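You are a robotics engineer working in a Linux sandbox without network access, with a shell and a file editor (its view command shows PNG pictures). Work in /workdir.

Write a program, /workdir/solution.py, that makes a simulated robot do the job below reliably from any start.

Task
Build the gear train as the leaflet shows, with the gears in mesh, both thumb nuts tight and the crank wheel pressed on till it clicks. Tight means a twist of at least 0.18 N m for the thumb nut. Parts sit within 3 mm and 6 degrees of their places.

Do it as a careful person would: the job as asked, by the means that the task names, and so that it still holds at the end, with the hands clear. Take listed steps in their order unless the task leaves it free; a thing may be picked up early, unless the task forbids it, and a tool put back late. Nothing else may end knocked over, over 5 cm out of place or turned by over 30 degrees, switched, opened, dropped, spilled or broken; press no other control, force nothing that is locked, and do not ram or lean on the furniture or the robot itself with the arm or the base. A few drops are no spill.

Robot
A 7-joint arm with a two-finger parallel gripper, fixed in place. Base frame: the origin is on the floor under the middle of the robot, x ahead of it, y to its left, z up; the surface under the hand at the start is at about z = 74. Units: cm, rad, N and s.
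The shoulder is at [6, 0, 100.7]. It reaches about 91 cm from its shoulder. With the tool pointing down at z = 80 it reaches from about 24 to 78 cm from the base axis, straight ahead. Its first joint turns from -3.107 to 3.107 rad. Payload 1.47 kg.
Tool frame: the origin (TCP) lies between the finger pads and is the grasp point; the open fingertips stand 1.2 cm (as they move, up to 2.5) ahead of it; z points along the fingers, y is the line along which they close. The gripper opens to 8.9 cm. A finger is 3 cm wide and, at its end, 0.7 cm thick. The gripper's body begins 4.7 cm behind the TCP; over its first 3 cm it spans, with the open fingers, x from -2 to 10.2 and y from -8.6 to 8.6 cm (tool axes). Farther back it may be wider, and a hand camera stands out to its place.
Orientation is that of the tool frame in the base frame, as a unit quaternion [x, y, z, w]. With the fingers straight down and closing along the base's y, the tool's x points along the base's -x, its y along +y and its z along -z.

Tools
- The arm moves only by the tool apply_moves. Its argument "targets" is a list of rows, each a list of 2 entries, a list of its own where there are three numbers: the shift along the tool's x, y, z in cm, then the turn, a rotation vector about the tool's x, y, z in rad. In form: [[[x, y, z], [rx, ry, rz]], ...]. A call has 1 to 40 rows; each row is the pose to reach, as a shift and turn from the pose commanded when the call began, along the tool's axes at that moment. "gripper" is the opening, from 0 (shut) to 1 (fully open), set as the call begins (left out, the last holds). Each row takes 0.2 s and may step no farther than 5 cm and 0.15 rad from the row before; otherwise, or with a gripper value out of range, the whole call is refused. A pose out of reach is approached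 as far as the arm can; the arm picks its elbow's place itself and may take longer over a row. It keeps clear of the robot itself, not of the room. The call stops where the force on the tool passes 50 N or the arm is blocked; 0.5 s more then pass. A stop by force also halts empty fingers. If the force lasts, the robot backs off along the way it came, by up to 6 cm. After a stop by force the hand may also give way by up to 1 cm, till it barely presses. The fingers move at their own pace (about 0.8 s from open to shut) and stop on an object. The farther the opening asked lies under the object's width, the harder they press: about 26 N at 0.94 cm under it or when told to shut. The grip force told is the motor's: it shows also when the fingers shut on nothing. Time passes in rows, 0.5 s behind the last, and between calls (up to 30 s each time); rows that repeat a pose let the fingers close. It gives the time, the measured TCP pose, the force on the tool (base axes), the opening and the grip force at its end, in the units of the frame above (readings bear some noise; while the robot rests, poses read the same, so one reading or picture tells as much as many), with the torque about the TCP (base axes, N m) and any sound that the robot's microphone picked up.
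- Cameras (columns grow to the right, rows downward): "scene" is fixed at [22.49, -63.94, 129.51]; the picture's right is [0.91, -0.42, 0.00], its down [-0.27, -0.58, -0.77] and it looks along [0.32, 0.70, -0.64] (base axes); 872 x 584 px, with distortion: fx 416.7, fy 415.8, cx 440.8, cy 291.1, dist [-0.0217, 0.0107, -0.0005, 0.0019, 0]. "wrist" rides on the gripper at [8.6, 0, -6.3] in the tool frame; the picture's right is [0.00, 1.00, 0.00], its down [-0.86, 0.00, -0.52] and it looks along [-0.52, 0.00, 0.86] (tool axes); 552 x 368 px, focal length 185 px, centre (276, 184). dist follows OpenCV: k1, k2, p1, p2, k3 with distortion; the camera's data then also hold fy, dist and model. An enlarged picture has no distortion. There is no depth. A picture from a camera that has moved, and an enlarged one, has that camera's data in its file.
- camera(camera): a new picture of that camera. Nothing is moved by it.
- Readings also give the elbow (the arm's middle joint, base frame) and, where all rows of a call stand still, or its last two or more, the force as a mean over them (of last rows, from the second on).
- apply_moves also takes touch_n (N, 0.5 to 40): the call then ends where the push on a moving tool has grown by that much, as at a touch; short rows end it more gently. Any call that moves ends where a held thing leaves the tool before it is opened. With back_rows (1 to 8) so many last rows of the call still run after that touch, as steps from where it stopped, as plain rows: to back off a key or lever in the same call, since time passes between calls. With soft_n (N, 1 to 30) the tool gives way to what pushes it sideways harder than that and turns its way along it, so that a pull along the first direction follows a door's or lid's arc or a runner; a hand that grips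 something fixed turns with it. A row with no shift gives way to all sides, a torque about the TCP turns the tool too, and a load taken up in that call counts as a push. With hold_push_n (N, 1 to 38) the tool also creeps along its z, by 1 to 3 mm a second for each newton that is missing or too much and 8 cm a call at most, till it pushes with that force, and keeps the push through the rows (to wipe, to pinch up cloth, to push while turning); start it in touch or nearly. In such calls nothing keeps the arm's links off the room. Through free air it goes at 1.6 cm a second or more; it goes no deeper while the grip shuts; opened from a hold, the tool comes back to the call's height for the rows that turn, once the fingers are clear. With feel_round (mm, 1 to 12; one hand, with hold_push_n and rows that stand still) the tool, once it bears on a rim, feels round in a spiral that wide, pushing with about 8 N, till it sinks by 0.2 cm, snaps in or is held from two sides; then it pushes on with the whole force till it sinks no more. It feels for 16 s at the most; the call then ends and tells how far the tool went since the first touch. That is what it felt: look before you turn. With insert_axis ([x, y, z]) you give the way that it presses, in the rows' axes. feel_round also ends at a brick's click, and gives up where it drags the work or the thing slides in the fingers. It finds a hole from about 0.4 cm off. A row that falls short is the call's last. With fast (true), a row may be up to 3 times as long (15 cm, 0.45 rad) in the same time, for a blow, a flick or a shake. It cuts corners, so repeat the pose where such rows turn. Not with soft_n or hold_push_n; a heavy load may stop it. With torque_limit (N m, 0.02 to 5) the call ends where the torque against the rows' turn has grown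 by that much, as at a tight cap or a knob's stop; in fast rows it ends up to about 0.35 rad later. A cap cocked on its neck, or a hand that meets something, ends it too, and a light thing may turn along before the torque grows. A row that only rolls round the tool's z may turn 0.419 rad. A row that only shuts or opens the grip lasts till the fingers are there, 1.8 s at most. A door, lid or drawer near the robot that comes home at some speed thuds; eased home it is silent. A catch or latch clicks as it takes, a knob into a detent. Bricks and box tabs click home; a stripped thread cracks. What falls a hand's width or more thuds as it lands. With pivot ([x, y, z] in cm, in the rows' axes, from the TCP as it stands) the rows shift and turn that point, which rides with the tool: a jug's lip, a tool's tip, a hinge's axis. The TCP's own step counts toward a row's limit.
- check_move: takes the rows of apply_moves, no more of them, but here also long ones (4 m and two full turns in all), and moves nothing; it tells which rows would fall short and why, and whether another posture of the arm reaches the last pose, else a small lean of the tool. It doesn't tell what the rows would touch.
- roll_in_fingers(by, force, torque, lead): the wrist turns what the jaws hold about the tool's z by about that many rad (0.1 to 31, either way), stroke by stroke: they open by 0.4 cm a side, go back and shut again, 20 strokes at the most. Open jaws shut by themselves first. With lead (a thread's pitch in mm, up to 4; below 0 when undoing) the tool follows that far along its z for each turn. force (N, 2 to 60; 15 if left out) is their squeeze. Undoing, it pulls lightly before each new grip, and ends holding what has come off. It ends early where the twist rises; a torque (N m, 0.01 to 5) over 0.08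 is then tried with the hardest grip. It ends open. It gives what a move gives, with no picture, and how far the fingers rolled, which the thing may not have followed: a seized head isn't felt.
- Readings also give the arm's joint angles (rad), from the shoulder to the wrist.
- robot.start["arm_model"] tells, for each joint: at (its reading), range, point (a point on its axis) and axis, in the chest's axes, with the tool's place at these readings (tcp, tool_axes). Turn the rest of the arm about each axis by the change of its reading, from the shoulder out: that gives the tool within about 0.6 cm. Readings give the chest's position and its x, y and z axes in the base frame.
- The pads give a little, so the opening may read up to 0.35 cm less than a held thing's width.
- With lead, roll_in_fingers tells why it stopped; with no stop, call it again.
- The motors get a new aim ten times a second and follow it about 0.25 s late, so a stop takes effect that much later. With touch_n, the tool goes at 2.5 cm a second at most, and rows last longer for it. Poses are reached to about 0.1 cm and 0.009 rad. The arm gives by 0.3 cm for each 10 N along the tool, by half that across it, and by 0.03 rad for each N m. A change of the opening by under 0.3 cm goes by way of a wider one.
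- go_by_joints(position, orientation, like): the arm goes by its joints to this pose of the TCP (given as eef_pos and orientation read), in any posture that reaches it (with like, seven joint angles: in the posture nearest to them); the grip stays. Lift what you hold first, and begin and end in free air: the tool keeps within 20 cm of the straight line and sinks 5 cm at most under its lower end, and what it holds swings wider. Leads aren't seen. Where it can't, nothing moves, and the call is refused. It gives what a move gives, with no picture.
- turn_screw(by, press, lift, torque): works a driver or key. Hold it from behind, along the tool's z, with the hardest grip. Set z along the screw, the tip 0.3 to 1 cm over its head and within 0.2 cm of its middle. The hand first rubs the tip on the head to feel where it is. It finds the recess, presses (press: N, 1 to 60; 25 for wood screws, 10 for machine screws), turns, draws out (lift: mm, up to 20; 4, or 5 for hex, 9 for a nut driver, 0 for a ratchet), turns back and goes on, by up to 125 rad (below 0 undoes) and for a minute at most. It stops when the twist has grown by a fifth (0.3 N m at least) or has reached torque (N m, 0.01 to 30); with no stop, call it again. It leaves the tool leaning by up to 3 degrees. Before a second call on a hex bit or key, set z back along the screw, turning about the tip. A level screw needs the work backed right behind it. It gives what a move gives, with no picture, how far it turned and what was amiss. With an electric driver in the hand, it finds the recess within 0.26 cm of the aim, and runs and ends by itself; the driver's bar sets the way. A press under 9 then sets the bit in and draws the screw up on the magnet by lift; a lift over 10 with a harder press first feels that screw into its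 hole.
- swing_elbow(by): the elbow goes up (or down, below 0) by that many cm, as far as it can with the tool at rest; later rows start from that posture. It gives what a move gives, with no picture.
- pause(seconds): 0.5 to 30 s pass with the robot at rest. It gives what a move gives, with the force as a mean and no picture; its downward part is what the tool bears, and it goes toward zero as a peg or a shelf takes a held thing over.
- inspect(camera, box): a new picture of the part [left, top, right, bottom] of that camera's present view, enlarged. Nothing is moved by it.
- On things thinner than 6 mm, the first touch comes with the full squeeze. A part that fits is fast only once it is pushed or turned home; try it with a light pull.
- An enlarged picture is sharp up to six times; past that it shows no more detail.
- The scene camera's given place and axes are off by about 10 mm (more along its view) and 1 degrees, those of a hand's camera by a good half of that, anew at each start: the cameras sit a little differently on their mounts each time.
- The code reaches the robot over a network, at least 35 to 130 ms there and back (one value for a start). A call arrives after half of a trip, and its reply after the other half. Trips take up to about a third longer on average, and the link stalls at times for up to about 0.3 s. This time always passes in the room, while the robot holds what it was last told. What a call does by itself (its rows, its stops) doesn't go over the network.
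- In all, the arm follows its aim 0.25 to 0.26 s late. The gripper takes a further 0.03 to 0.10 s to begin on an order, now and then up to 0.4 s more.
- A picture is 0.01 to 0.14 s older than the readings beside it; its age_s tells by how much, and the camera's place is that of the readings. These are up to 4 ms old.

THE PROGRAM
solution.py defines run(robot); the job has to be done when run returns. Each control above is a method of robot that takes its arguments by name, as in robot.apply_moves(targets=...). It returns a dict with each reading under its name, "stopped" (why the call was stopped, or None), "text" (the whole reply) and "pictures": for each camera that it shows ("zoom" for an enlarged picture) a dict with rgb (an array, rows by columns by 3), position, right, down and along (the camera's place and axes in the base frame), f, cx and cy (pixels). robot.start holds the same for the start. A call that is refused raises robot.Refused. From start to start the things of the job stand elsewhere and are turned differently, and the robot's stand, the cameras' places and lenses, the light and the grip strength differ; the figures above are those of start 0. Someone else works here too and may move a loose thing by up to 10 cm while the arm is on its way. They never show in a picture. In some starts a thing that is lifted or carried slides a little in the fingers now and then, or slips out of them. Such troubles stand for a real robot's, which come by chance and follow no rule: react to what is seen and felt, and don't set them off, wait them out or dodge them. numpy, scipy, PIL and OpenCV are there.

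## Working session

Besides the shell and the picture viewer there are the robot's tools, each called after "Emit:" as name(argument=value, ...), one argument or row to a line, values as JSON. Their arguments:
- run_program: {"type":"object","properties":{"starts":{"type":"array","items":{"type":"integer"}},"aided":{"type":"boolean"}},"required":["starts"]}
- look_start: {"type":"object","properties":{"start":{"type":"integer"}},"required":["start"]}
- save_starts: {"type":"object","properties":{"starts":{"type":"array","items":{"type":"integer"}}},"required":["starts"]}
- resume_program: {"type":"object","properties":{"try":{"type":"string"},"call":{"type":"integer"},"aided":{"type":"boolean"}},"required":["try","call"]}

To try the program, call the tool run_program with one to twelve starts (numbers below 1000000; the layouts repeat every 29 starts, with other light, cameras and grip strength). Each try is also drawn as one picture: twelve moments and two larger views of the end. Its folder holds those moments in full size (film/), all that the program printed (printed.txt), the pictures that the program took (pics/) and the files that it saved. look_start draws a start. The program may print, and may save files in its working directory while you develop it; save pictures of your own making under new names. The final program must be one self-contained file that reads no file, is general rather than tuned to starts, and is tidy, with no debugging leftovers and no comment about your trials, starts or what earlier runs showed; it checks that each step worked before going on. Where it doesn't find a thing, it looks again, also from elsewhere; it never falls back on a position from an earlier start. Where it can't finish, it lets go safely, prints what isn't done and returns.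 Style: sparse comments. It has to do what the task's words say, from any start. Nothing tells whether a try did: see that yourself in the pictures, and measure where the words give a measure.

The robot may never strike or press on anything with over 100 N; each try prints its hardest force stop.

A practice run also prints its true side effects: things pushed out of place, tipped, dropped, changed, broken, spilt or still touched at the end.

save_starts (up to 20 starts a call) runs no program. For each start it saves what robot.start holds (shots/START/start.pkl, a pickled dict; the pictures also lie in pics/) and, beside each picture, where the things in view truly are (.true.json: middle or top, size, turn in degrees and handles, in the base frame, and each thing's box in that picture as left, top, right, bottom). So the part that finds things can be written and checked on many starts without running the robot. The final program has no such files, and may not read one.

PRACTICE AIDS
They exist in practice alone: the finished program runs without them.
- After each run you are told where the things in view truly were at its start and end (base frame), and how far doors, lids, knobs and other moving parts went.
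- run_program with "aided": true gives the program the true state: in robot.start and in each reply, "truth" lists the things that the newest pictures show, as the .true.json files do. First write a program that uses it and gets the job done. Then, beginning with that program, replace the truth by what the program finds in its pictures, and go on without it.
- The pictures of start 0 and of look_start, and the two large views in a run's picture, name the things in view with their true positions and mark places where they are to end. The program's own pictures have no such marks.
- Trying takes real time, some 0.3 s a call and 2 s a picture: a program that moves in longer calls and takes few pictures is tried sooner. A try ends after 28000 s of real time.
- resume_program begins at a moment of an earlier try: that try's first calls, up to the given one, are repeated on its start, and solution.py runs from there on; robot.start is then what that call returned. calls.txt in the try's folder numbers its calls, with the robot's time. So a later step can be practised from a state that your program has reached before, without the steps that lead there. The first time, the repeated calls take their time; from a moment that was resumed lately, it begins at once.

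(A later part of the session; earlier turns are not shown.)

```bash
cd /workdir; cat src/c_view.py src/d_arm.py
```

```text
# Pictures and the fitting of shapes to them.

def sample(image, pixels):
    return map_coordinates(image, [pixels[..., 1], pixels[..., 0]], order=1, mode="nearest")


def folded(z, fold):
    return z if fold == 1 else z * z / (np.abs(z) + 1e-9)


def smear(field, sigma):
    real, imag = (cv2.GaussianBlur(np.float32(part), (0, 0), sigma) for part in (field.real, field.imag))
    field = (real + 1j * imag) * np.float32(2.5 * sigma)
    return field / np.maximum(1, np.abs(field))


def peaks(merit, apart_by, least, count):
    found = np.argwhere((merit == maximum_filter(merit, 2 * int(apart_by) + 1)) & (merit > least))
    return found[np.argsort(-merit[tuple(found.T)])[:count]]


def ranked(found):
    return sorted(found, key=lambda entry: -entry[0])


def best(found):
    """The (score, pose) with the highest score."""
    return max(found, key=lambda entry: entry[0], default=(0.0, None))


class View:
    def __init__(self, picture, tool, gap, mount, cover=()):
        self.rgb, self.tool, self.gap, self.mount, self.cover = picture["rgb"], tool, gap, mount, cover
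        self.f, self.centre = picture["f"], np.array([picture["cx"], picture["cy"]]) - 0.5
        self.size = np.array(self.rgb.shape[1::-1])
        light = cv2.GaussianBlur(np.log(self.rgb.astype(np.float32) + 25), (0, 0), 1.0)
        gy, gx = np.gradient(light, axis=(0, 1))
        slope = gx + 1j * gy
        self.slopes = {fold: (slope ** fold).mean(2) for fold in (1, 2)}
        power = np.abs(self.slopes[2])
        across = np.exp(0.5j * np.angle(self.slopes[2]))
        across[(across.conj() * self.slopes[1]).real < 0] *= -1
        rows, cols = np.indices(power.shape, np.float32)
        crest = np.ones(power.shape, bool)
        for way in (across, -across):
            crest &= power >= cv2.remap(power, cols + way.real, rows + way.imag, cv2.INTER_LINEAR,
                                        borderMode=cv2.BORDER_REPLICATE)
        self.crests = crest * across * power / (power + 0.012 ** 2)
        self.spreads = {}

    @property
    def camera(self):
        return self.tool @ self.mount

    def pixel(self, points, camera=None):
        p = place(inv(self.camera if camera is None else camera), points)
        return self.centre + self.f * p[..., :2] / np.maximum(p[..., 2:], 1e-3)

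    def onto(self, pixels, z):
        camera = self.camera
        ray = np.c_[(pixels - self.centre) / self.f, np.ones(len(pixels))] @ camera[:3, :3].T
        return camera[:3, 3] + ray * (z - camera[2, 3]) / np.minimum(ray[:, 2:], -1e-3)

    def scale(self, point):
        return self.f / np.linalg.norm(self.camera[:3, 3] - point)

    def sees(self, points):
        pixels = self.pixel(points)
        free = ((pixels > 2) & (pixels < self.size - 3)).all(1)
        local, eye = place(inv(self.tool), points), self.mount[:3, 3]
        for x in (-1.7, 0.0, 1.7):
            share = (x - eye[0]) / (local[:, 0] - eye[0] + 1e-9)
            _, y, z = (eye + share[:, None] * (local - eye)).T
            side, above = np.abs(y) - self.gap / 2, fingertip(self.gap) + 0.2 - z
            free &= ~((share > 0) & (share < 1) & (above > 0) & (side > 0) & (side < 1.1 + 0.5 * above))
        for drum in self.cover:
            free &= ~behind(points, self.camera[:3, 3], drum)
        return free

    def edges(self, shape, T):
        """The shape's edges in sight, and what share of its near side they are."""
        edges = shape.edges(place(inv(T), self.camera[:3, 3]))
        seen = self.sees(place(T, edges[:, 0]))
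        return edges[seen], seen.mean()

    def spread(self, sigma, fold):
        """The edges' normals, smeared by sigma pixels; folded twice, light and dark side count alike."""
        sigma = 1.4 ** round(np.log(max(sigma, 1.0)) / np.log(1.4))
        if (sigma, fold) not in self.spreads:
            self.spreads[sigma, fold] = smear(folded(self.crests, fold), sigma)
        return self.spreads[sigma, fold]

    def shrunk(self, by):
        cx, cy = (self.centre + 0.5) / by
        rgb = cv2.resize(self.rgb, None, fx=1 / by, fy=1 / by, interpolation=cv2.INTER_AREA)
        return View(dict(rgb=rgb, f=self.f / by, cx=cx, cy=cy), self.tool, self.gap, self.mount, self.cover)

    def colour(self, points):
        cols, rows = np.round(self.pixel(points)).astype(int).clip(0, self.size - 1).T
        return np.median(self.rgb[rows, cols], axis=0) + 5.0


def scores(views, shape, T, slack, shifts=np.zeros((1, 3))):
    """For each shift of the pose, the share of the shape's edges that the pictures show within slack cm."""
    total, weight = np.zeros(len(shifts)), 0.0
    for view in views:
        edges, share = view.edges(shape, T)
        if len(edges) < 8:
            continue
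        local = inv(view.camera) @ T
        p, d = place(local, edges[:, 0]), edges[:, 1] @ local[:3, :3].T
        normals = np.exp(1j * np.angle((d[:, :2] - p[:, :2] / p[:, 2:] * d[:, 2:]) @ (1j, -1))) ** shape.fold
        x, y, z = np.float32(shifts @ view.camera[:3, :3]).T[:, :, None] + np.float32(p.T[:, None])
        zoom, (cx, cy) = np.float32(view.f) / z, np.float32(view.centre)
        field = view.spread(slack * view.scale(T[:3, 3]), shape.fold)
        found = cv2.remap(field[..., None].view(np.float32), cx + zoom * x, cy + zoom * y, cv2.INTER_NEAREST)
        total += share / len(edges) * (found.reshape(len(shifts), -1) @ np.complex64(normals).view(np.float32))
        weight += share
    return total / max(weight, 0.25)


def best_shift(views, shape, T, step, shifts):
    found = scores(views, shape, T, 0.6 * step, shifts)
    return found.max(), shifted(T, shifts[found.argmax()])


def search(views, shape, T, reach, step, turns=(0.0,), axes=np.eye(3)[:2]):
    """The best pose on a grid of shifts along some axes and of turns about the shape's own."""
    shifts = grid(*[span(reach, step)] * len(axes)) @ axes
    return best([best_shift(views, shape, T @ pose(turn=turn * UP if np.isscalar(turn) else turn), step, shifts)
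                 for turn in turns])


def trace(view, shape, T, window):
    """For each edge of the shape, the nearest like edge of the picture within window cm."""
    edges, _ = view.edges(shape, T)
    points = edges[:, 0]
    pixels = view.pixel(place(T, points))
    normals = unit(view.pixel(place(T, points + 0.01 * edges[:, 1])) - pixels)[:, ::-1] * (-1, 1)
    reach = max(2.5, window * view.scale(T[:3, 3]))
    offsets = span(reach, 0.5)
    line = pixels[:, None] + offsets[:, None] * normals[:, None]
    turned = (normals @ (1, -1j))[:, None] ** shape.fold
    strength = (sample(view.slopes[shape.fold], line) * turned).real.clip(0) ** (1 / shape.fold)
    left, mid, right = strength[:, :-2], strength[:, 1:-1], strength[:, 2:]
    merit = (mid >= left) * (mid > right) * mid / (mid + 0.03) * np.exp(-(offsets[1:-1] / reach) ** 2)
    pick = (np.arange(len(points)), merit.argmax(1))
    bend = np.minimum(left[pick] - 2 * mid[pick] + right[pick], -1e-9)
    offset = offsets[1:-1][pick[1]] + 0.25 * ((left[pick] - right[pick]) / bend).clip(-1, 1)
    found = pixels + offset[:, None] * normals
    weight = (merit[pick] > 0) * mid[pick] ** 2 / (mid[pick] ** 2 + 0.015 ** 2)
    return points, found, normals, weight


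def solve(misfit, weights, x, doubt, soft):
    """Robust least squares; doubt is how far each unknown may be from zero."""
    for _ in range(4):
        r = misfit(x)
        J = np.array([misfit(x + d) - r for d in 1e-4 * np.eye(len(x))]).T / 1e-4
        w = weights / (1 + (r / soft) ** 2) / 4
        x = x - np.linalg.solve(J.T @ (w[:, None] * J) + np.diag(doubt ** -2), J.T @ (w * r) + x / doubt ** 2)
    return x


def fit(views, shape, T, doubt, window=0.3, axes=np.eye(3)):
    """Refines a pose by shifts along and turns about the given axes; gives its score too."""
    doubt = np.maximum(doubt, 1e-5)
    x = np.zeros(6)

    def moved(x):
        return pose(T[:3, 3] + axes @ x[:3], axes @ x[3:]) @ pose(turn=rotvec(T))

    for reach in (window, window / 2, window / 4):
        traces = [trace(view, shape, moved(x), reach) for view in views]

        def misfit(x):
            U = moved(x)
            return np.concatenate([((view.pixel(place(U, p)) - found) * normals).sum(1)
                                   for view, (p, found, normals, _) in zip(views, traces)])

        soft = max(0.7, reach / 3 * views[0].scale(T[:3, 3]))
        x = solve(misfit, np.concatenate([t[3] for t in traces]), x, doubt, soft)
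    return scores(views, shape, moved(x), 0.05)[0], moved(x)


def calibrate(views, base):
    """Corrects the camera's mount, which the views share, so that they all agree on the base."""
    mount = views[0].mount
    given = mount.copy()
    starts = [search([view], BASE, base, 1.6, 0.2, span(0.04, 0.02))[1] for view in views]
    starts = [fit([view], BASE, T, (1, 1, 1, 0.02, 0.02, 0.05), 0.5)[1] for view, T in zip(views, starts)]
    doubt = np.array([0.6, 0.6, 0.6, 0.015, 0.015, 0.015, 2, 2, 0.003, 0.1, 1])
    x = np.zeros(11)

    def moved(x):
        return flat(base[:3, 3] + x[6:9], yaw_of(base) + x[9])

    for window, softs in ((0.15, (30, 8, 2)), (0.3, (2,)), (0.15, (1,)), (0.08, (0.6,))):
        traces = [trace(view, BASE, T, window) for view, T in zip(views, starts)]

        def misfit(x):
            M, T = given @ pose(x[:3], x[3:6]), moved(x)
            return np.concatenate([((view.pixel(place(T, p), view.tool @ M) - found) * normals).sum(1) + x[10]
                                   for view, (p, found, normals, _) in zip(views, traces)])

        for soft in softs:
            x = solve(misfit, np.concatenate([t[3] for t in traces]), x, doubt, soft)
        mount[:] = given @ pose(x[:3], x[3:6])
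        starts = [moved(x)] * len(views)
    return scores(views, BASE, moved(x), 0.05)[0], moved(x)


def sweep(views, shape, floor, area, cell, count, turns):
    """Likely poses of a shape standing on the floor anywhere in the area (two corners)."""
    z = floor + np.median(shape.face[:, 0, 2])
    low = np.array(area[0], float)
    blocks = np.ceil((area[1] - low) / (8 * cell)).astype(int)
    probes = np.r_[low, z] + cell * grid(*(4 + 8 * np.arange(n) for n in blocks), [0])
    votes, watchers = np.zeros(8 * blocks, complex), 0
    for view in views:
        rows, cols = np.nonzero(np.abs(view.crests) > 0.3)
        crest, pixels = view.crests[rows, cols], np.c_[cols, rows]
        points = view.onto(pixels, z)
        along = (view.onto(pixels + np.c_[crest.imag, -crest.real], z) - points)[:, :2] @ (1, 1j)
        index = np.rint((points[:, :2] - low) / cell).astype(int)
        keep = ((index >= 0) & (index < votes.shape)).all(1) & view.sees(points)
        np.add.at(votes, tuple(index[keep].T), folded(along[keep] / cell, shape.fold))
        watchers = watchers + view.sees(probes)
    votes = smear(votes / np.kron(np.maximum(watchers, 1).reshape(blocks), np.ones((8, 8))), 1.0)
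    half = int(shape.radius / cell) + 2
    merit, turned = np.full(votes.shape, -1.0), np.zeros(votes.shape)
    for turn in turns:
        at, along = (shape.face[:, i, :2] @ (1, 1j) * np.exp(1j * turn) for i in (0, 1))
        kernel = np.zeros((2 * half + 1,) * 2, np.complex64)
        index = np.rint(np.array([at.real, at.imag]) / cell).astype(int) + half
        np.add.at(kernel, tuple(index), (along / np.abs(along)) ** shape.fold / len(along))
        found = sum(cv2.filter2D(part(votes).copy(), -1, part(kernel).copy(), borderType=cv2.BORDER_CONSTANT)
                    for part in (np.real, np.imag))
        turned[found > merit] = turn
        merit = np.maximum(merit, found)
    return [flat((*(low + cell * p), floor), turned[tuple(p)]) for p in peaks(merit, 1.2 / cell, 0.1, count)]


def hunt(views, part, at, reach, rise, possible):
    """Scored poses of a part that lies anyhow within reach of a place, up to rise cm over the table."""
    shape, rough, long = part.shape, part.shape.rough, part.shape is BRIDGE
    blurred, sharper = ([view.shrunk(by // (1 + long)) for view in views] for by in (8, 4))
    step = max(0.22, 1.5 / blurred[0].scale(np.r_[at, TABLE]))
    shifts = grid(span(reach, step * (1 + 3 * long)), span(reach, step), span(rise / 2, step))
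    fine = 1.4 * step / part.size
    if long:
        attitudes = grid(np.arange(0, np.pi, fine), span(0.4, fine), [0])
        variants = [pose(part.middle, (roll, 0, 0)) @ pose(-part.middle) for roll in span(1.4, 0.35)]
    else:
        attitudes = [(yaw, lean, 0) for lean in np.linspace(0, np.pi, int(np.pi / fine) + 1)
                     for yaw in np.arange(0, 2 * np.pi, fine / max(np.sin(lean), 0.01))]
        variants = [np.eye(4), part.flip]
    found = []
    for attitude in attitudes:
        T = pose(turn=Rotation.from_euler("ZYX", attitude).as_rotvec()) @ pose(-part.middle)
        T = shifted(T, (*at, TABLE + rise / 2 - rough.bottom(T)))
        found.append(best_shift(blurred, rough, T, step, place(flat((0, 0, 0), attitude[0] * long), shifts)))
    found = [fit(blurred, rough, T, (1, 1, 1, 0.2, 0.2, 0.2), 2 * step) for _, T in ranked(found)[:40]]
    found = [fit(sharper, rough, T, (1, 1, 1, 0.3, 0.3, 0.3), step) for _, T in found if possible(T, rough)]
    starts = []
    for _, T in ranked(found):
        if len(starts) < 4 - 2 * long and all(np.abs((T - other)[:3, 2:]).max() > 0.15 for other in starts):
            starts.append(T)
    found = [search(views, shape, U, 0.2 + 0.4 * long, 0.1 + 0.05 * long, shape.free_spins(U), np.eye(3))
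             for U in (T @ variant for T in starts for variant in variants)]
    for window in (0.3, 0.15):
        found = [fit(views, shape, T, (0.5, 0.5, 0.5, 0.2, 0.2, 0.2), window) for _, T in found]
    return found


def stand(views, shape, T, reach):
    """The best pose of a shape that stands upright within reach of this pose, and at its height."""
    if shape is BRIDGE:
        _, T = search(views, shape.rough, shifted(T, 0.4 * UP), reach, 0.3, np.arange(0, np.pi, 0.04))
        _, T = search(views, shape, shifted(T, -0.4 * UP), 0.9, 0.15, shape.spins)
    else:
        _, T = search(views, shape, T, reach, 0.2, shape.spins[::2])
        _, T = search(views, shape, T, 0.2, 0.1, shape.spins)
    return fit(views, shape, T, (0.3, 0.3, 0.1, 0, 0, 0.1 if shape.period else 0), 0.2)


def novelties(before, after, z, size, cell=0.4):
    """Scored places at this height where the later pictures show edges that the earlier ones don't."""
    low = np.array(AREA[0], float)
    votes = np.zeros(((AREA[1] - low) / cell).astype(int))
    probes, watchers = np.r_[low, z] + cell * grid(*map(range, votes.shape), [0]), 0
    for view in after:
        old = min(before, key=lambda o: np.abs(o.camera - view.camera).sum() + np.abs(o.centre - view.centre).sum())
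        rows, cols = np.nonzero(np.abs(view.crests) > 0.3)
        crest, points = view.crests[rows, cols], view.onto(np.c_[cols, rows], z)
        known = (sample(old.spread(2, 2), old.pixel(points)) * folded(crest, 2).conj()).real
        index = np.rint((points[:, :2] - low) / cell).astype(int)
        keep = ((index >= 0) & (index < votes.shape)).all(1) & view.sees(points) & old.sees(points)
        length = (np.abs(crest) - 3 * known.clip(0)).clip(0) * np.linalg.norm(points - view.camera[:3, 3], axis=1) / view.f
        np.add.at(votes, tuple(index[keep].T), length[keep])
        watchers = watchers + view.sees(probes)
    votes /= np.maximum(watchers, 1).reshape(votes.shape)
    merit = cv2.GaussianBlur(votes, (0, 0), 0.7 * size / cell) * size / cell ** 2
    return [(merit[tuple(p)], low + cell * p) for p in peaks(merit, (size + 1) / cell, 0.1, 8)]


# The arm.

def azimuth(T):
    return np.arctan2(T[1, 3] - SHOULDER[1], T[0, 3] - SHOULDER[0])


def heading_of(T):
    return np.arctan2(T[0, 1], -T[1, 1])


def wrist_roll(T):
    return wrap(azimuth(T) - heading_of(T))


def in_reach(T):
    fingers, out = T[:3, 2], unit((T[:3, 3] - SHOULDER) * (1, 1, 0))
    wrist = T[:3, 3] - 24.7 * fingers - 7.6 * unit(out - (out @ fingers) * fingers)
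    return np.linalg.norm(wrist - SHOULDER) < 63.4


def at_height(T, z, radius=np.inf):
    """The pose moved to this height, and drawn in until it is within reach and radius."""
    T = shifted(T, (z - T[2, 3]) * UP)
    while not in_reach(T) or np.linalg.norm((T[:3, 3] - SHOULDER)[:2]) > radius:
        T = shifted(T, -0.2 * unit((T[:3, 3] - SHOULDER) * (1, 1, 0)))
    return T


class Arm:
    def __init__(self, robot):
        self.robot = robot
        self.read(robot.start)
        eye = robot.start["pictures"]["wrist"]
        self.f, self.centre = eye["f"], np.array([eye["cx"], eye["cy"]])
        self.size = np.array(eye["rgb"].shape[1::-1])
        axes = np.array([eye["right"], eye["down"], eye["along"]]).T
        self.mount = inv(self.at) @ pose(eye["position"], rotvec(axes))

    def read(self, reply):
        self.at = pose(reply["eef_pos"], Rotation.from_quat(reply["orientation"]).as_rotvec())
        self.gap, self.roll = reply["finger_gap"], reply["joint angles"][6]
        self.force, self.stopped = np.linalg.norm(reply["force"]), reply.get("stopped") or ""
        self.elbow = (reply['elbow'], reply['joint angles']) #D
        return reply

    def turn_to(self, goal):
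        """The shortest turn to the goal's heading that keeps the wrist within its range."""
        roll = self.roll + azimuth(goal) - azimuth(self.at)
        turns = wrap(heading_of(goal) - heading_of(self.at)) + 2 * np.pi * np.arange(-1, 2)
        return min(turns, key=lambda turn: abs(turn) + 10 * (abs(turn) > 0.3 and abs(roll - turn) > 2.95))

    def path(self, goal, step):
        start, turn = self.at, self.turn_to(goal)
        shift, lean = goal[:3, 3] - start[:3, 3], rotvec(inv(flat((0, 0, 0), turn) @ start) @ goal)
        count = int(max(1, np.ceil(np.linalg.norm(shift) / step), np.ceil((abs(turn) + np.linalg.norm(lean)) / 0.14)))
        return np.array([flat(start[:3, 3] + k * shift, k * turn) @ pose(turn=rotvec(start)) @ pose(turn=k * lean)
                         for k in np.arange(1, count + 1) / count])

    def follow(self, path, **options):
        start, path = self.at, np.r_[path, path[-1:]]
        swing = len(path) * np.linalg.norm(rotvec(inv(start) @ path[0]))
        for leg in np.array_split(path, max(len(path) // 40, int(swing / 2.8)) + 1):
            rows = [[T[:3, 3].tolist(), rotvec(T).tolist()] for T in inv(start) @ leg]
            reply = self.read(self.robot.apply_moves(targets=rows, **options))
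            start = leg[-1]
            log('  move', start[:3, 3], len(rows), options, 'err', self.at[:3, 3] - start[:3, 3], rotvec(self.at @ inv(start)), reply) #D
            if reply["stopped"]:
                break
        return reply

    def move(self, goal, step=4.0, **options):
        return self.follow(self.path(goal, step), **options)

    def settle(self, goal, within=0.05, lever=0.0):
        """Corrects the pose until a point lever cm from the TCP is this near its place."""
        for _ in range(14):
            off, turn = goal[:3, 3] - self.at[:3, 3], rotvec(goal @ inv(self.at))
            if np.hypot(*off[:2]) + lever * abs(turn[2]) < within and abs(off[2]) < 0.12 and abs(turn).max() < 0.012:
                return
            if self.force > 6 or self.move(goal)["stopped"]:
                return

    def rise(self, z, **options):
        if self.at[2, 3] < z - 0.5:
            self.move(at_height(self.at, min(z, self.at[2, 3] + 4)), step=2.0, **options)
        if self.at[2, 3] < z - 0.5:
            self.move(at_height(self.at, z), **options)

    def travel(self, goal, **options):
        """To a pose anywhere over the table, by way of a height that clears everything."""
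        self.rise(SAFE)
        above = at_height(goal, max(goal[2, 3], SAFE), 64)
        try:
            self.read(self.robot.go_by_joints(
                position=above[:3, 3].tolist(), orientation=Rotation.from_matrix(above[:3, :3]).as_quat().tolist(),
                like=[azimuth(above), 0.4, 0, 1.6, 0, 1.2, wrist_roll(above)]))
        except self.robot.Refused:
            log('REFUSED', above[:3, 3]) #D
            self.move(above)
        self.move(goal, **options)

    def raise_elbow(self):
        try:
            self.read(self.robot.swing_elbow(by=25))
        except self.robot.Refused:
            pass

    def grip(self, opening):
        self.read(self.robot.apply_moves(targets=[[[0, 0, 0], [0, 0, 0]]], gripper=min(1.0, opening / OPEN)))

    def picture(self, box, cover=()):
        reply = self.robot.inspect(camera="wrist", box=[int(round(b)) for b in box])
        keep(reply, self, cover) #D
        return View(reply["pictures"]["zoom"], self.at, self.gap, self.mount, cover)

    def look(self, point, reach, cover=()):
        """An enlarged picture of what lies within reach cm of the point."""
        p = place(inv(self.at @ self.mount), point)
        half = self.size / 2 * np.clip(2 * self.f * reach / p[2] / self.size[1], 1 / 6, 1)
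        middle = np.clip(self.centre + self.f * p[:2] / p[2], half, self.size - half)
        return self.picture([*(middle - half), *(middle + half)], cover)

    def tiles(self):
        tile = self.size / 3
        return [self.picture([*corner, *(corner + tile)]) for corner in tile * grid(range(3), range(2))]

    def viewpoint(self, point, heading, tilt, distance):
        """The pose from which the camera sees the point a little above the picture's middle."""
        tool = hand((0, 0, 0), heading, tilt)
        tool = shifted(tool, point - place(tool @ self.mount, distance * np.array([0, -0.2, 0.98])))
        return at_height(tool, tool[2, 3])
```

```bash
cd /workdir; cat src/e_bench.py
```

```text
# What is known of the things on the table.

def outside(points, T, half, rounding=0.0):
    """Level distance to a rounded oblong; below zero within it."""
    out = np.abs(place(inv(T), points)[..., :2]) - half
    return np.linalg.norm(out.clip(0), axis=-1) + out.max(-1).clip(max=0) - rounding


def apart(side, over):
    return np.where((side > 0) & (over > 0), np.hypot(side, over), np.maximum(side, over))


def footprint(part):
    return ((10.6, 1.2), 0.0) if part.shape is BRIDGE else ((0, 0), part.shape.radius)


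def drums(part, T):
    """Upright drums that stand in for the part, as far as it hides other things."""
    z = T[2, 3]
    if part.shape is BRIDGE:
        return [(*place(T, (x, 0, 0))[:2], 1.5, z, z + 0.9) for x in span(9.6, 1.6)]
    return [(*place(T, (x, y, 0))[:2], 1.1 * radius + 0.2, z + low, z + high + 0.1)
            for x, y, radius, low, high in part.shape.solids]


def hand_points(opening, closed):
    """The fingers before and after they close, the underside of the gripper's body, and the wrist."""
    points = [grid(np.linspace(-2, 10.2, 9), span(8.6, 1.72), [-4.7]), ring(5.4, -7.7)[::6, 0]]
    points += [ring(5.1, -z)[i % 7::7, 0] for i, z in enumerate(np.arange(8.5, 33, 0.75))]
    for gap in (opening, closed):
        for above, thick in ((0, 0.75), (0.5, 1.0), (1, 1.4), (2, 1.9), (3.2, 2.5), (4.5, 3.5)):
            sides = gap / 2 + np.array([0, 0.5, 1]) * thick
            points.append(grid(span(1.5, 0.5), np.r_[sides, -sides], [fingertip(gap) - above]))
    return np.concatenate(points)


def has_tone(views, part, T):
    """Whether a spacer at this pose is as dark or as light as it should be."""
    if part.dark is None:
        return True
    own, around = place(T, ring(0.5, part.height)[:, 0]), place(T, ring(2.3, 0)[:, 0])
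    tones = [np.log(view.colour(own) / view.colour(around)).mean() for view in views if view.sees(own).all()]
    return not tones or (np.median(tones) < -0.08) == part.dark


def white_of(views):
    return np.median(np.concatenate([view.rgb[::8, ::8].reshape(-1, 3) for view in views]), 0) + 10


def blobs(views, part, cell=0.2):
    """Scored places where the pictures show a patch of the part's colour and size."""
    white = white_of(views)
    low = np.array(AREA[0], float)
    size = ((AREA[1] - low) / cell).astype(int)
    middle, radius = (2.0, 1.2) if part.shape is PINION else (0.9, 2.5)
    points = np.r_[low, TABLE + middle] + cell * grid(range(size[0]), range(size[1]), [0])
    votes, watchers = np.zeros(len(points)), np.zeros(len(points))
    for view in views:
        seen = view.sees(points)
        cols, rows = np.rint(view.pixel(points[seen])).astype(int).T
        chroma = np.log((cv2.blur(view.rgb, (3, 3))[rows, cols] + 10.0) / white) @ TINT
        miss = wrap(np.angle(chroma) - np.radians(part.hue)) / np.radians(25)
        votes[seen] += np.exp(-miss ** 4) * np.clip((np.abs(chroma) - 0.2) / 0.3, 0, 1)
        watchers[seen] += 1
    votes = (votes / np.maximum(watchers, 1)).reshape(size)
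    distance = np.hypot(*np.meshgrid(*[span(radius + 1.6, cell)] * 2))
    disc, around = distance < radius, (distance > radius + 0.6) & (distance < radius + 1.6)
    merit = cv2.filter2D(votes, -1, disc / disc.sum() - around / around.sum())
    return [(merit[tuple(p)], low + cell * p) for p in peaks(merit, 2 / cell, 0.12, 5)]


def base_candidates(views):
    """Likely poses of the base; each picture is matched by itself, as the camera's mount may be off."""
    found = []
    for T in sweep(views, BASE, TABLE, AREA, 0.4, 5, np.arange(0, 2 * np.pi, 0.06)):
        near = sorted(views, key=lambda view: -view.edges(BASE, T)[1])[:3]
        matches = [search([view], BASE, T, 1.2, 0.15, span(0.04, 0.02)) for view in near]
        found.append((np.mean([score for score, _ in matches]), matches[0][1]))
    log('base candidates', [(s, T[:3, 3], yaw_of(T)) for s, T in found]) #D
    return [T for score, T in ranked(found) if score > 0.2]


def as_gripped(part, held):
    """The part's pose in the hand once the closing fingers have centred it and set it square."""
    waist, axis = place(held, part.waist * UP), held[:3, 2]
    return pose(waist * (1, 0, 1), np.cross(axis, unit(axis * (1, 0, 1)))) @ pose(-waist) @ held


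def plan_release(part, held, points):
    """The tilt of the hand at which the part, let go on the table, best comes to stand; and its cost."""
    tilts = np.arange(-0.6, 1.41, 0.05)
    ups = np.array([np.sin(tilts), 0 * tilts, -np.cos(tilts)])
    rising = held[:3, 2] @ ups
    lean = np.arccos(np.clip(np.abs(rising) if part.reversible else rising, -1, 1))
    drop = ((place(held, part.shape.hull) @ ups).min(0) - (points @ ups).min(0) + 0.1).clip(0)
    costs = 8 * (lean - 0.3 * part.topple).clip(0) + 4 * (lean > 0.85 * part.topple) + lean + 6 * drop
    return costs.min(), tilts[costs.argmin()]


class Bench:
    def __init__(self):
        self.base = self.leaflet = self.white = None
        self.trays = {}     # tray: its pose
        self.loose = {}     # part: its pose
        self.built = {}     # part: its pose on the base
        self.lain = []      # places where things have been seen to lie
        self.missed = []    # poses of the hand at which a grip has failed

    def floor(self, at):
        point = np.r_[at[:2], 0]
        if outside(point, self.base, BASE_HALF) < 0:
            return TABLE + BASE_TOP
        return TABLE + TRAY_FLOOR * any(outside(point, T, tray.half) < 0 for tray, T in self.trays.items())

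    def from_pins(self, points):
        return outside(points, self.base, (STUDS[0], 0))

    def parts(self, but=None):
        """The parts that stand about or are built in, with their poses."""
        known = {**self.loose, **{part: self.base @ T for part, T in self.built.items()}}
        return [(part, T) for part, T in known.items() if part is not but]

    def cover(self, but=None):
        return [drum for part, T in self.parts(but) for drum in drums(part, T)]

    def clearance(self, points, but=None):
        """How far the points are from everything but the floor and one part."""
        z = points[:, 2] - TABLE
        gaps = [apart(outside(points, self.base, BASE_HALF), z - BASE_TOP), apart(self.from_pins(points) - 0.3, z - 6.4)]
        gaps += [apart(outside(points, self.base @ pose((u, 0, 0)), (0, 0), 0.9), z - 4.6) for u in STUDS]
        for tray, T in self.trays.items():
            gaps.append(apart(np.abs(outside(points, T, tray.half - 0.8, 0.8) + 0.15) - 0.15, z - TRAY_RIM))
        for part, T in self.parts(but):
            gaps.append(apart(outside(points, T, *footprint(part)), points[:, 2] - T[2, 3] - part.height))
        if self.leaflet is not None:
            along, before, _ = place(inv(self.leaflet), points).T
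            gaps.append(apart(np.abs(along) - 21, 0.8 * (before + 0.73 * z) - 0.3))
        return np.min(gaps)

    def find_furniture(self, views):
        for tray in TRAYS:
            starts = [search(views, tray, T, 0.6, 0.1, span(0.02, 0.01))[1]
                      for T in sweep(views, tray.outline, TABLE, AREA, 0.4, 3, np.arange(0, np.pi, 0.05))]
            score, T = best(fit(views, tray, T, (1, 1, 0, 0, 0, 0.1), 0.2) for T in starts)
            if score > 0.25:
                self.trays[tray] = T
        behind_base = self.base[:2, 3] + np.array([(12, -40), (34, 40)])
        edges = [fit(views, LEAFLET, T, (1, 0, 0, 0, 0, 0.1), 0.4)
                 for T in sweep(views, LEAFLET, TABLE, behind_base, 0.3, 4, np.pi / 2 + span(0.4, 0.02))]
        edges = [T for score, T in edges if score > 0.8 * max(0.5, best(edges)[0])]
        self.leaflet = min(edges, key=lambda T: T[0, 3], default=self.leaflet)
        log('trays', [(T[:2, 3], yaw_of(T)) for T in self.trays.values()], 'leaflet', self.leaflet is not None and (self.leaflet[:2, 3], yaw_of(self.leaflet))) #D

    def is_free(self, at):
        """Whether a part that isn't yet accounted for could lie here."""
        point = np.r_[at[:2], TABLE]
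        if abs(place(inv(self.base), point)[0]) > 53:
            return False
        if self.leaflet is not None:
            along, before, _ = place(inv(self.leaflet), point)
            if abs(along) < 24 and before < 0.3:
                return False
        return all(outside(point, T, *footprint(other)) > 0.4 for other, T in self.loose.items())

    def has_colour(self, view, part, T):
        """Whether the picture shows the part's colour at this pose."""
        body = place(T, part.body)
        seen = view.sees(body)
        if seen.mean() < 0.3:
            return False
        tone = np.log((view.colour(body[seen]) + 5) / self.white)
        tint = tone @ TINT
        if part.hue is None:
            return abs(tint) < 0.4 and part.dark in (None, tone.mean() < -0.7)
        return abs(tint) > 0.3 and abs(wrap(np.angle(tint, deg=True) - part.hue, 360)) < 20 + 20 * (part.shape is PINION)

    def identify(self, views, part, at, rise):
        """How well close pictures show the part near this place, and its pose there."""
        def possible(T, shape=part.shape):
            return (shape.bottom(T) > TABLE - 0.4 and self.is_free(place(T, part.middle))
                    and sum(view.edges(shape, T)[1] for view in views) > 0.9
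                    and any(self.has_colour(view, part, T) for view in views))

        reach = max(2.5, part.size / 2)
        floors = {self.floor(at + off) for off in grid(span(reach, reach), span(reach, reach))}
        if rise == PIN_TOPS:
            floors |= {TABLE + part.home, TABLE + part.seat}
        standing = [stand(views, part.shape, flat((*at, z)), reach) for z in floors]
        found = [(score + 0.06, T) for score, T in standing if possible(T)]
        if best(found)[0] < 0.75:
            found += [(score, T) for score, T in hunt(views, part, at, reach, rise, possible) if possible(T)]
        return best(found)

    def candidates(self, views, part):
        """Poses at which the pictures may show the part standing upright, the likeliest first."""
        shape, found = part.shape, []
        if shape in (PINION, DOUBLE, SINGLE):
            for score, at in blobs(views, part):
                T = flat((*at, self.floor(at)))
                found.append((score + 0.3, search(views, shape, T, 1.8, 0.15, shape.spins)[1] if shape is PINION else T))
        else:
            cell, turns = (0.4, np.arange(0, np.pi, 0.06)) if shape is BRIDGE else (0.1, [0])
            for T in sweep(views, shape, TABLE + TRAY_FLOOR / 2, AREA, cell, 12, turns):
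                T[2, 3] = self.floor(T[:3, 3])
                near = [view for view in views if view.edges(shape, T)[1] > 0.2]
                if near and self.is_free(T[:3, 3]):
                    _, T = search(near, shape, T, 0.4, 0.1, shape.spins[::2 if shape is CRANK else 1])
                    score, T = fit(near, shape, T, (0.3, 0.3, 0, 0, 0, 0.1 if shape.period else 0), 0.2)
                    found.append((score - 0.2 * (not has_tone(near, part, T)), T))
        found = [(score, T) for score, T in ranked(found) if score > 0.3]
        log('found', part.name, [(s, T[:3, 3]) for s, T in found[:3]]) #D
        return [T for _, T in found if self.is_free(T[:3, 3]) and self.from_pins(T[:3, 3]) > 1.2]

    def find_parts(self, views, parts):
        """Notes where the parts stand, the easily told ones first."""
        self.loose.clear()
        for part in sorted(parts, key=lambda part: -part.size):
            for T in self.candidates(views, part)[:1]:
                self.loose[part] = T

    def plan_grip(self, part, spot, heading):
        """The hand's pose and opening that best take the part so that it can be stood upright, and the room they have."""
        upright, axis = lean_of(spot) < 0.01, spot[:3, 2]
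        if part.shape is BRIDGE:
            ways = grid(yaw_of(spot) + np.array([0, np.pi]), [0], span(7.2, 1.8), [0])
        elif abs(axis[2]) > 0.98:
            ways = grid(heading + np.radians(np.arange(0, 360, 10)), [0], [0], span(1.0, 0.5))
        else:
            ways = grid(np.arctan2(axis[1], axis[0]) + np.array([0, np.pi]), span(0.3, 0.15), [0], span(1.0, 0.5))
        more = grid(span(0.3, 0.05) if upright else np.arange(-0.6, 1.2, 0.075), (1.4, 0.7))
        ways = np.c_[np.repeat(ways, len(more), 0), np.tile(more, (len(ways), 1))]
        turn, skew, along, offset, tilt, spare = ways.T
        costs = (0.15 * np.abs(wrap(turn - heading)) + 4 * np.abs(skew) + 0.4 * np.abs(along) + 1.5 * np.abs(offset)
                 + 0.7 * (1.4 - spare) + (10 * np.abs(tilt) + 1.5 * (tilt < -0.12) if upright else np.abs(tilt)))
        hands = {spare: hand_points(part.width + spare, part.width) for spare in (1.4, 0.7)}
        ground = min(part.shape.bottom(spot), spot[2, 3])
        least, choice = np.inf, None
        for i in np.argsort(costs):
            if costs[i] >= least:
                break
            turn, skew, along, offset, tilt, spare = ways[i]
            waist = place(spot, (along, 0, part.waist))
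            tool = hand(waist, turn + skew, tilt) @ pose((offset, 0, 0.6 - fingertip(part.width)))
            back = max(0, ground + 0.15 - place(tool, hands[spare])[:, 2].min()) / np.cos(tilt)
            tool = tool @ pose((0, 0, -back))
            cost = costs[i] + 8 * max(0, back - 0.35 * upright)
            cost += 4 * sum(np.abs(tool - other).max() < 0.4 for other in self.missed)
            if back > 0.8 or abs(wrist_roll(tool)) > 2.95 or not in_reach(shifted(tool, 2 * UP)):
                continue
            if not upright:
                cost += plan_release(part, as_gripped(part, inv(tool) @ spot), hands[1.4])[0]
            if cost < least:
                room = self.clearance(place(tool, hands[spare]), part)
                cost += 4 * max(0, 0.7 - room) + 30 * max(0, 0.2 - room)
            if cost < least:
                least, choice = cost, (tool, part.width + spare, room)
                chosen = (ways[i], 'back', back, 'room', room, 'cost', cost) #D
        if choice is not None: log('grip', part.name, spot[:3, 3], lean_of(spot), chosen) #D
        return choice

    def plan_drag(self, part):
        """Where the shut fingertips can bear on the part's top, and the shift that draws it into the open."""
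        hull = place(self.loose[part], part.shape.hull) + 0.4 * UP
        top = hull[hull[:, 2] > hull[:, 2].max() - 0.3].mean(0)
        way = max(3.5 * unit(ring(1, 0)[:, 0]), key=lambda way: sum(
            min(self.clearance(hull + share * way, part), 2) for share in (0.15, 0.4, 0.7, 1)))
        tools = [hand(top + share * way + fingertip(0) * UP, heading)
                 for share in (0, 0.12) for heading in np.arange(0, 2 * np.pi, 0.26)]
        points = hand_points(0, 0)
        return max(tools, key=lambda T: min(self.clearance(place(T, points), part), 0.7) - 0.02 * abs(wrist_roll(T))), way

    def plan_set_down(self, part, held, near):
        """The hand's pose that sets the part on a free piece of the table, as upright as it can."""
        points = hand_points(part.width + 1.4, part.width)
        _, tilt = plan_release(part, held, points)
        hull, middle = place(held, part.shape.hull), place(held, part.middle)
        low, high = np.min(self.lain, 0), np.max(self.lain, 0)
        low[0] = max(low[0], self.base[0, 3] - 18)
        found = []
        for at in grid(np.arange(low[0], high[0], 2.5), np.arange(low[1], high[1], 2.5)):
            spot = flat((*at, self.floor(at)))
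            space = self.clearance(spot[None, :3, 3], part)
            if space < 1.5 + part.width / 2:
                continue
            for turn in (-2.1, -1.57, -1.1, 1.1, 1.57, 2.1):
                tool = hand((0, 0, 0), azimuth(spot) + turn, tilt)
                lowest = min(place(tool, hull)[:, 2].min(), place(tool, points)[:, 2].min() - 0.1)
                tool = shifted(tool, spot[:3, 3] - (*place(tool, middle)[:2], lowest))
                if in_reach(shifted(tool, 8 * UP)):
                    room = self.clearance(place(tool, np.r_[points, hull]), part)
                    effort = 0.03 * np.linalg.norm((tool - near)[:2, 3]) + 0.2 * abs(wrist_roll(tool) - wrist_roll(near))
                    found.append((5 * min(room, 1.0) + 0.5 * min(space, 8) - effort, tool))
        log('set down', part.name, 'tilt', tilt, best(found)[0], best(found)[1] is not None and best(found)[1][:3, 3]) #D
        return best(found)[1]
```

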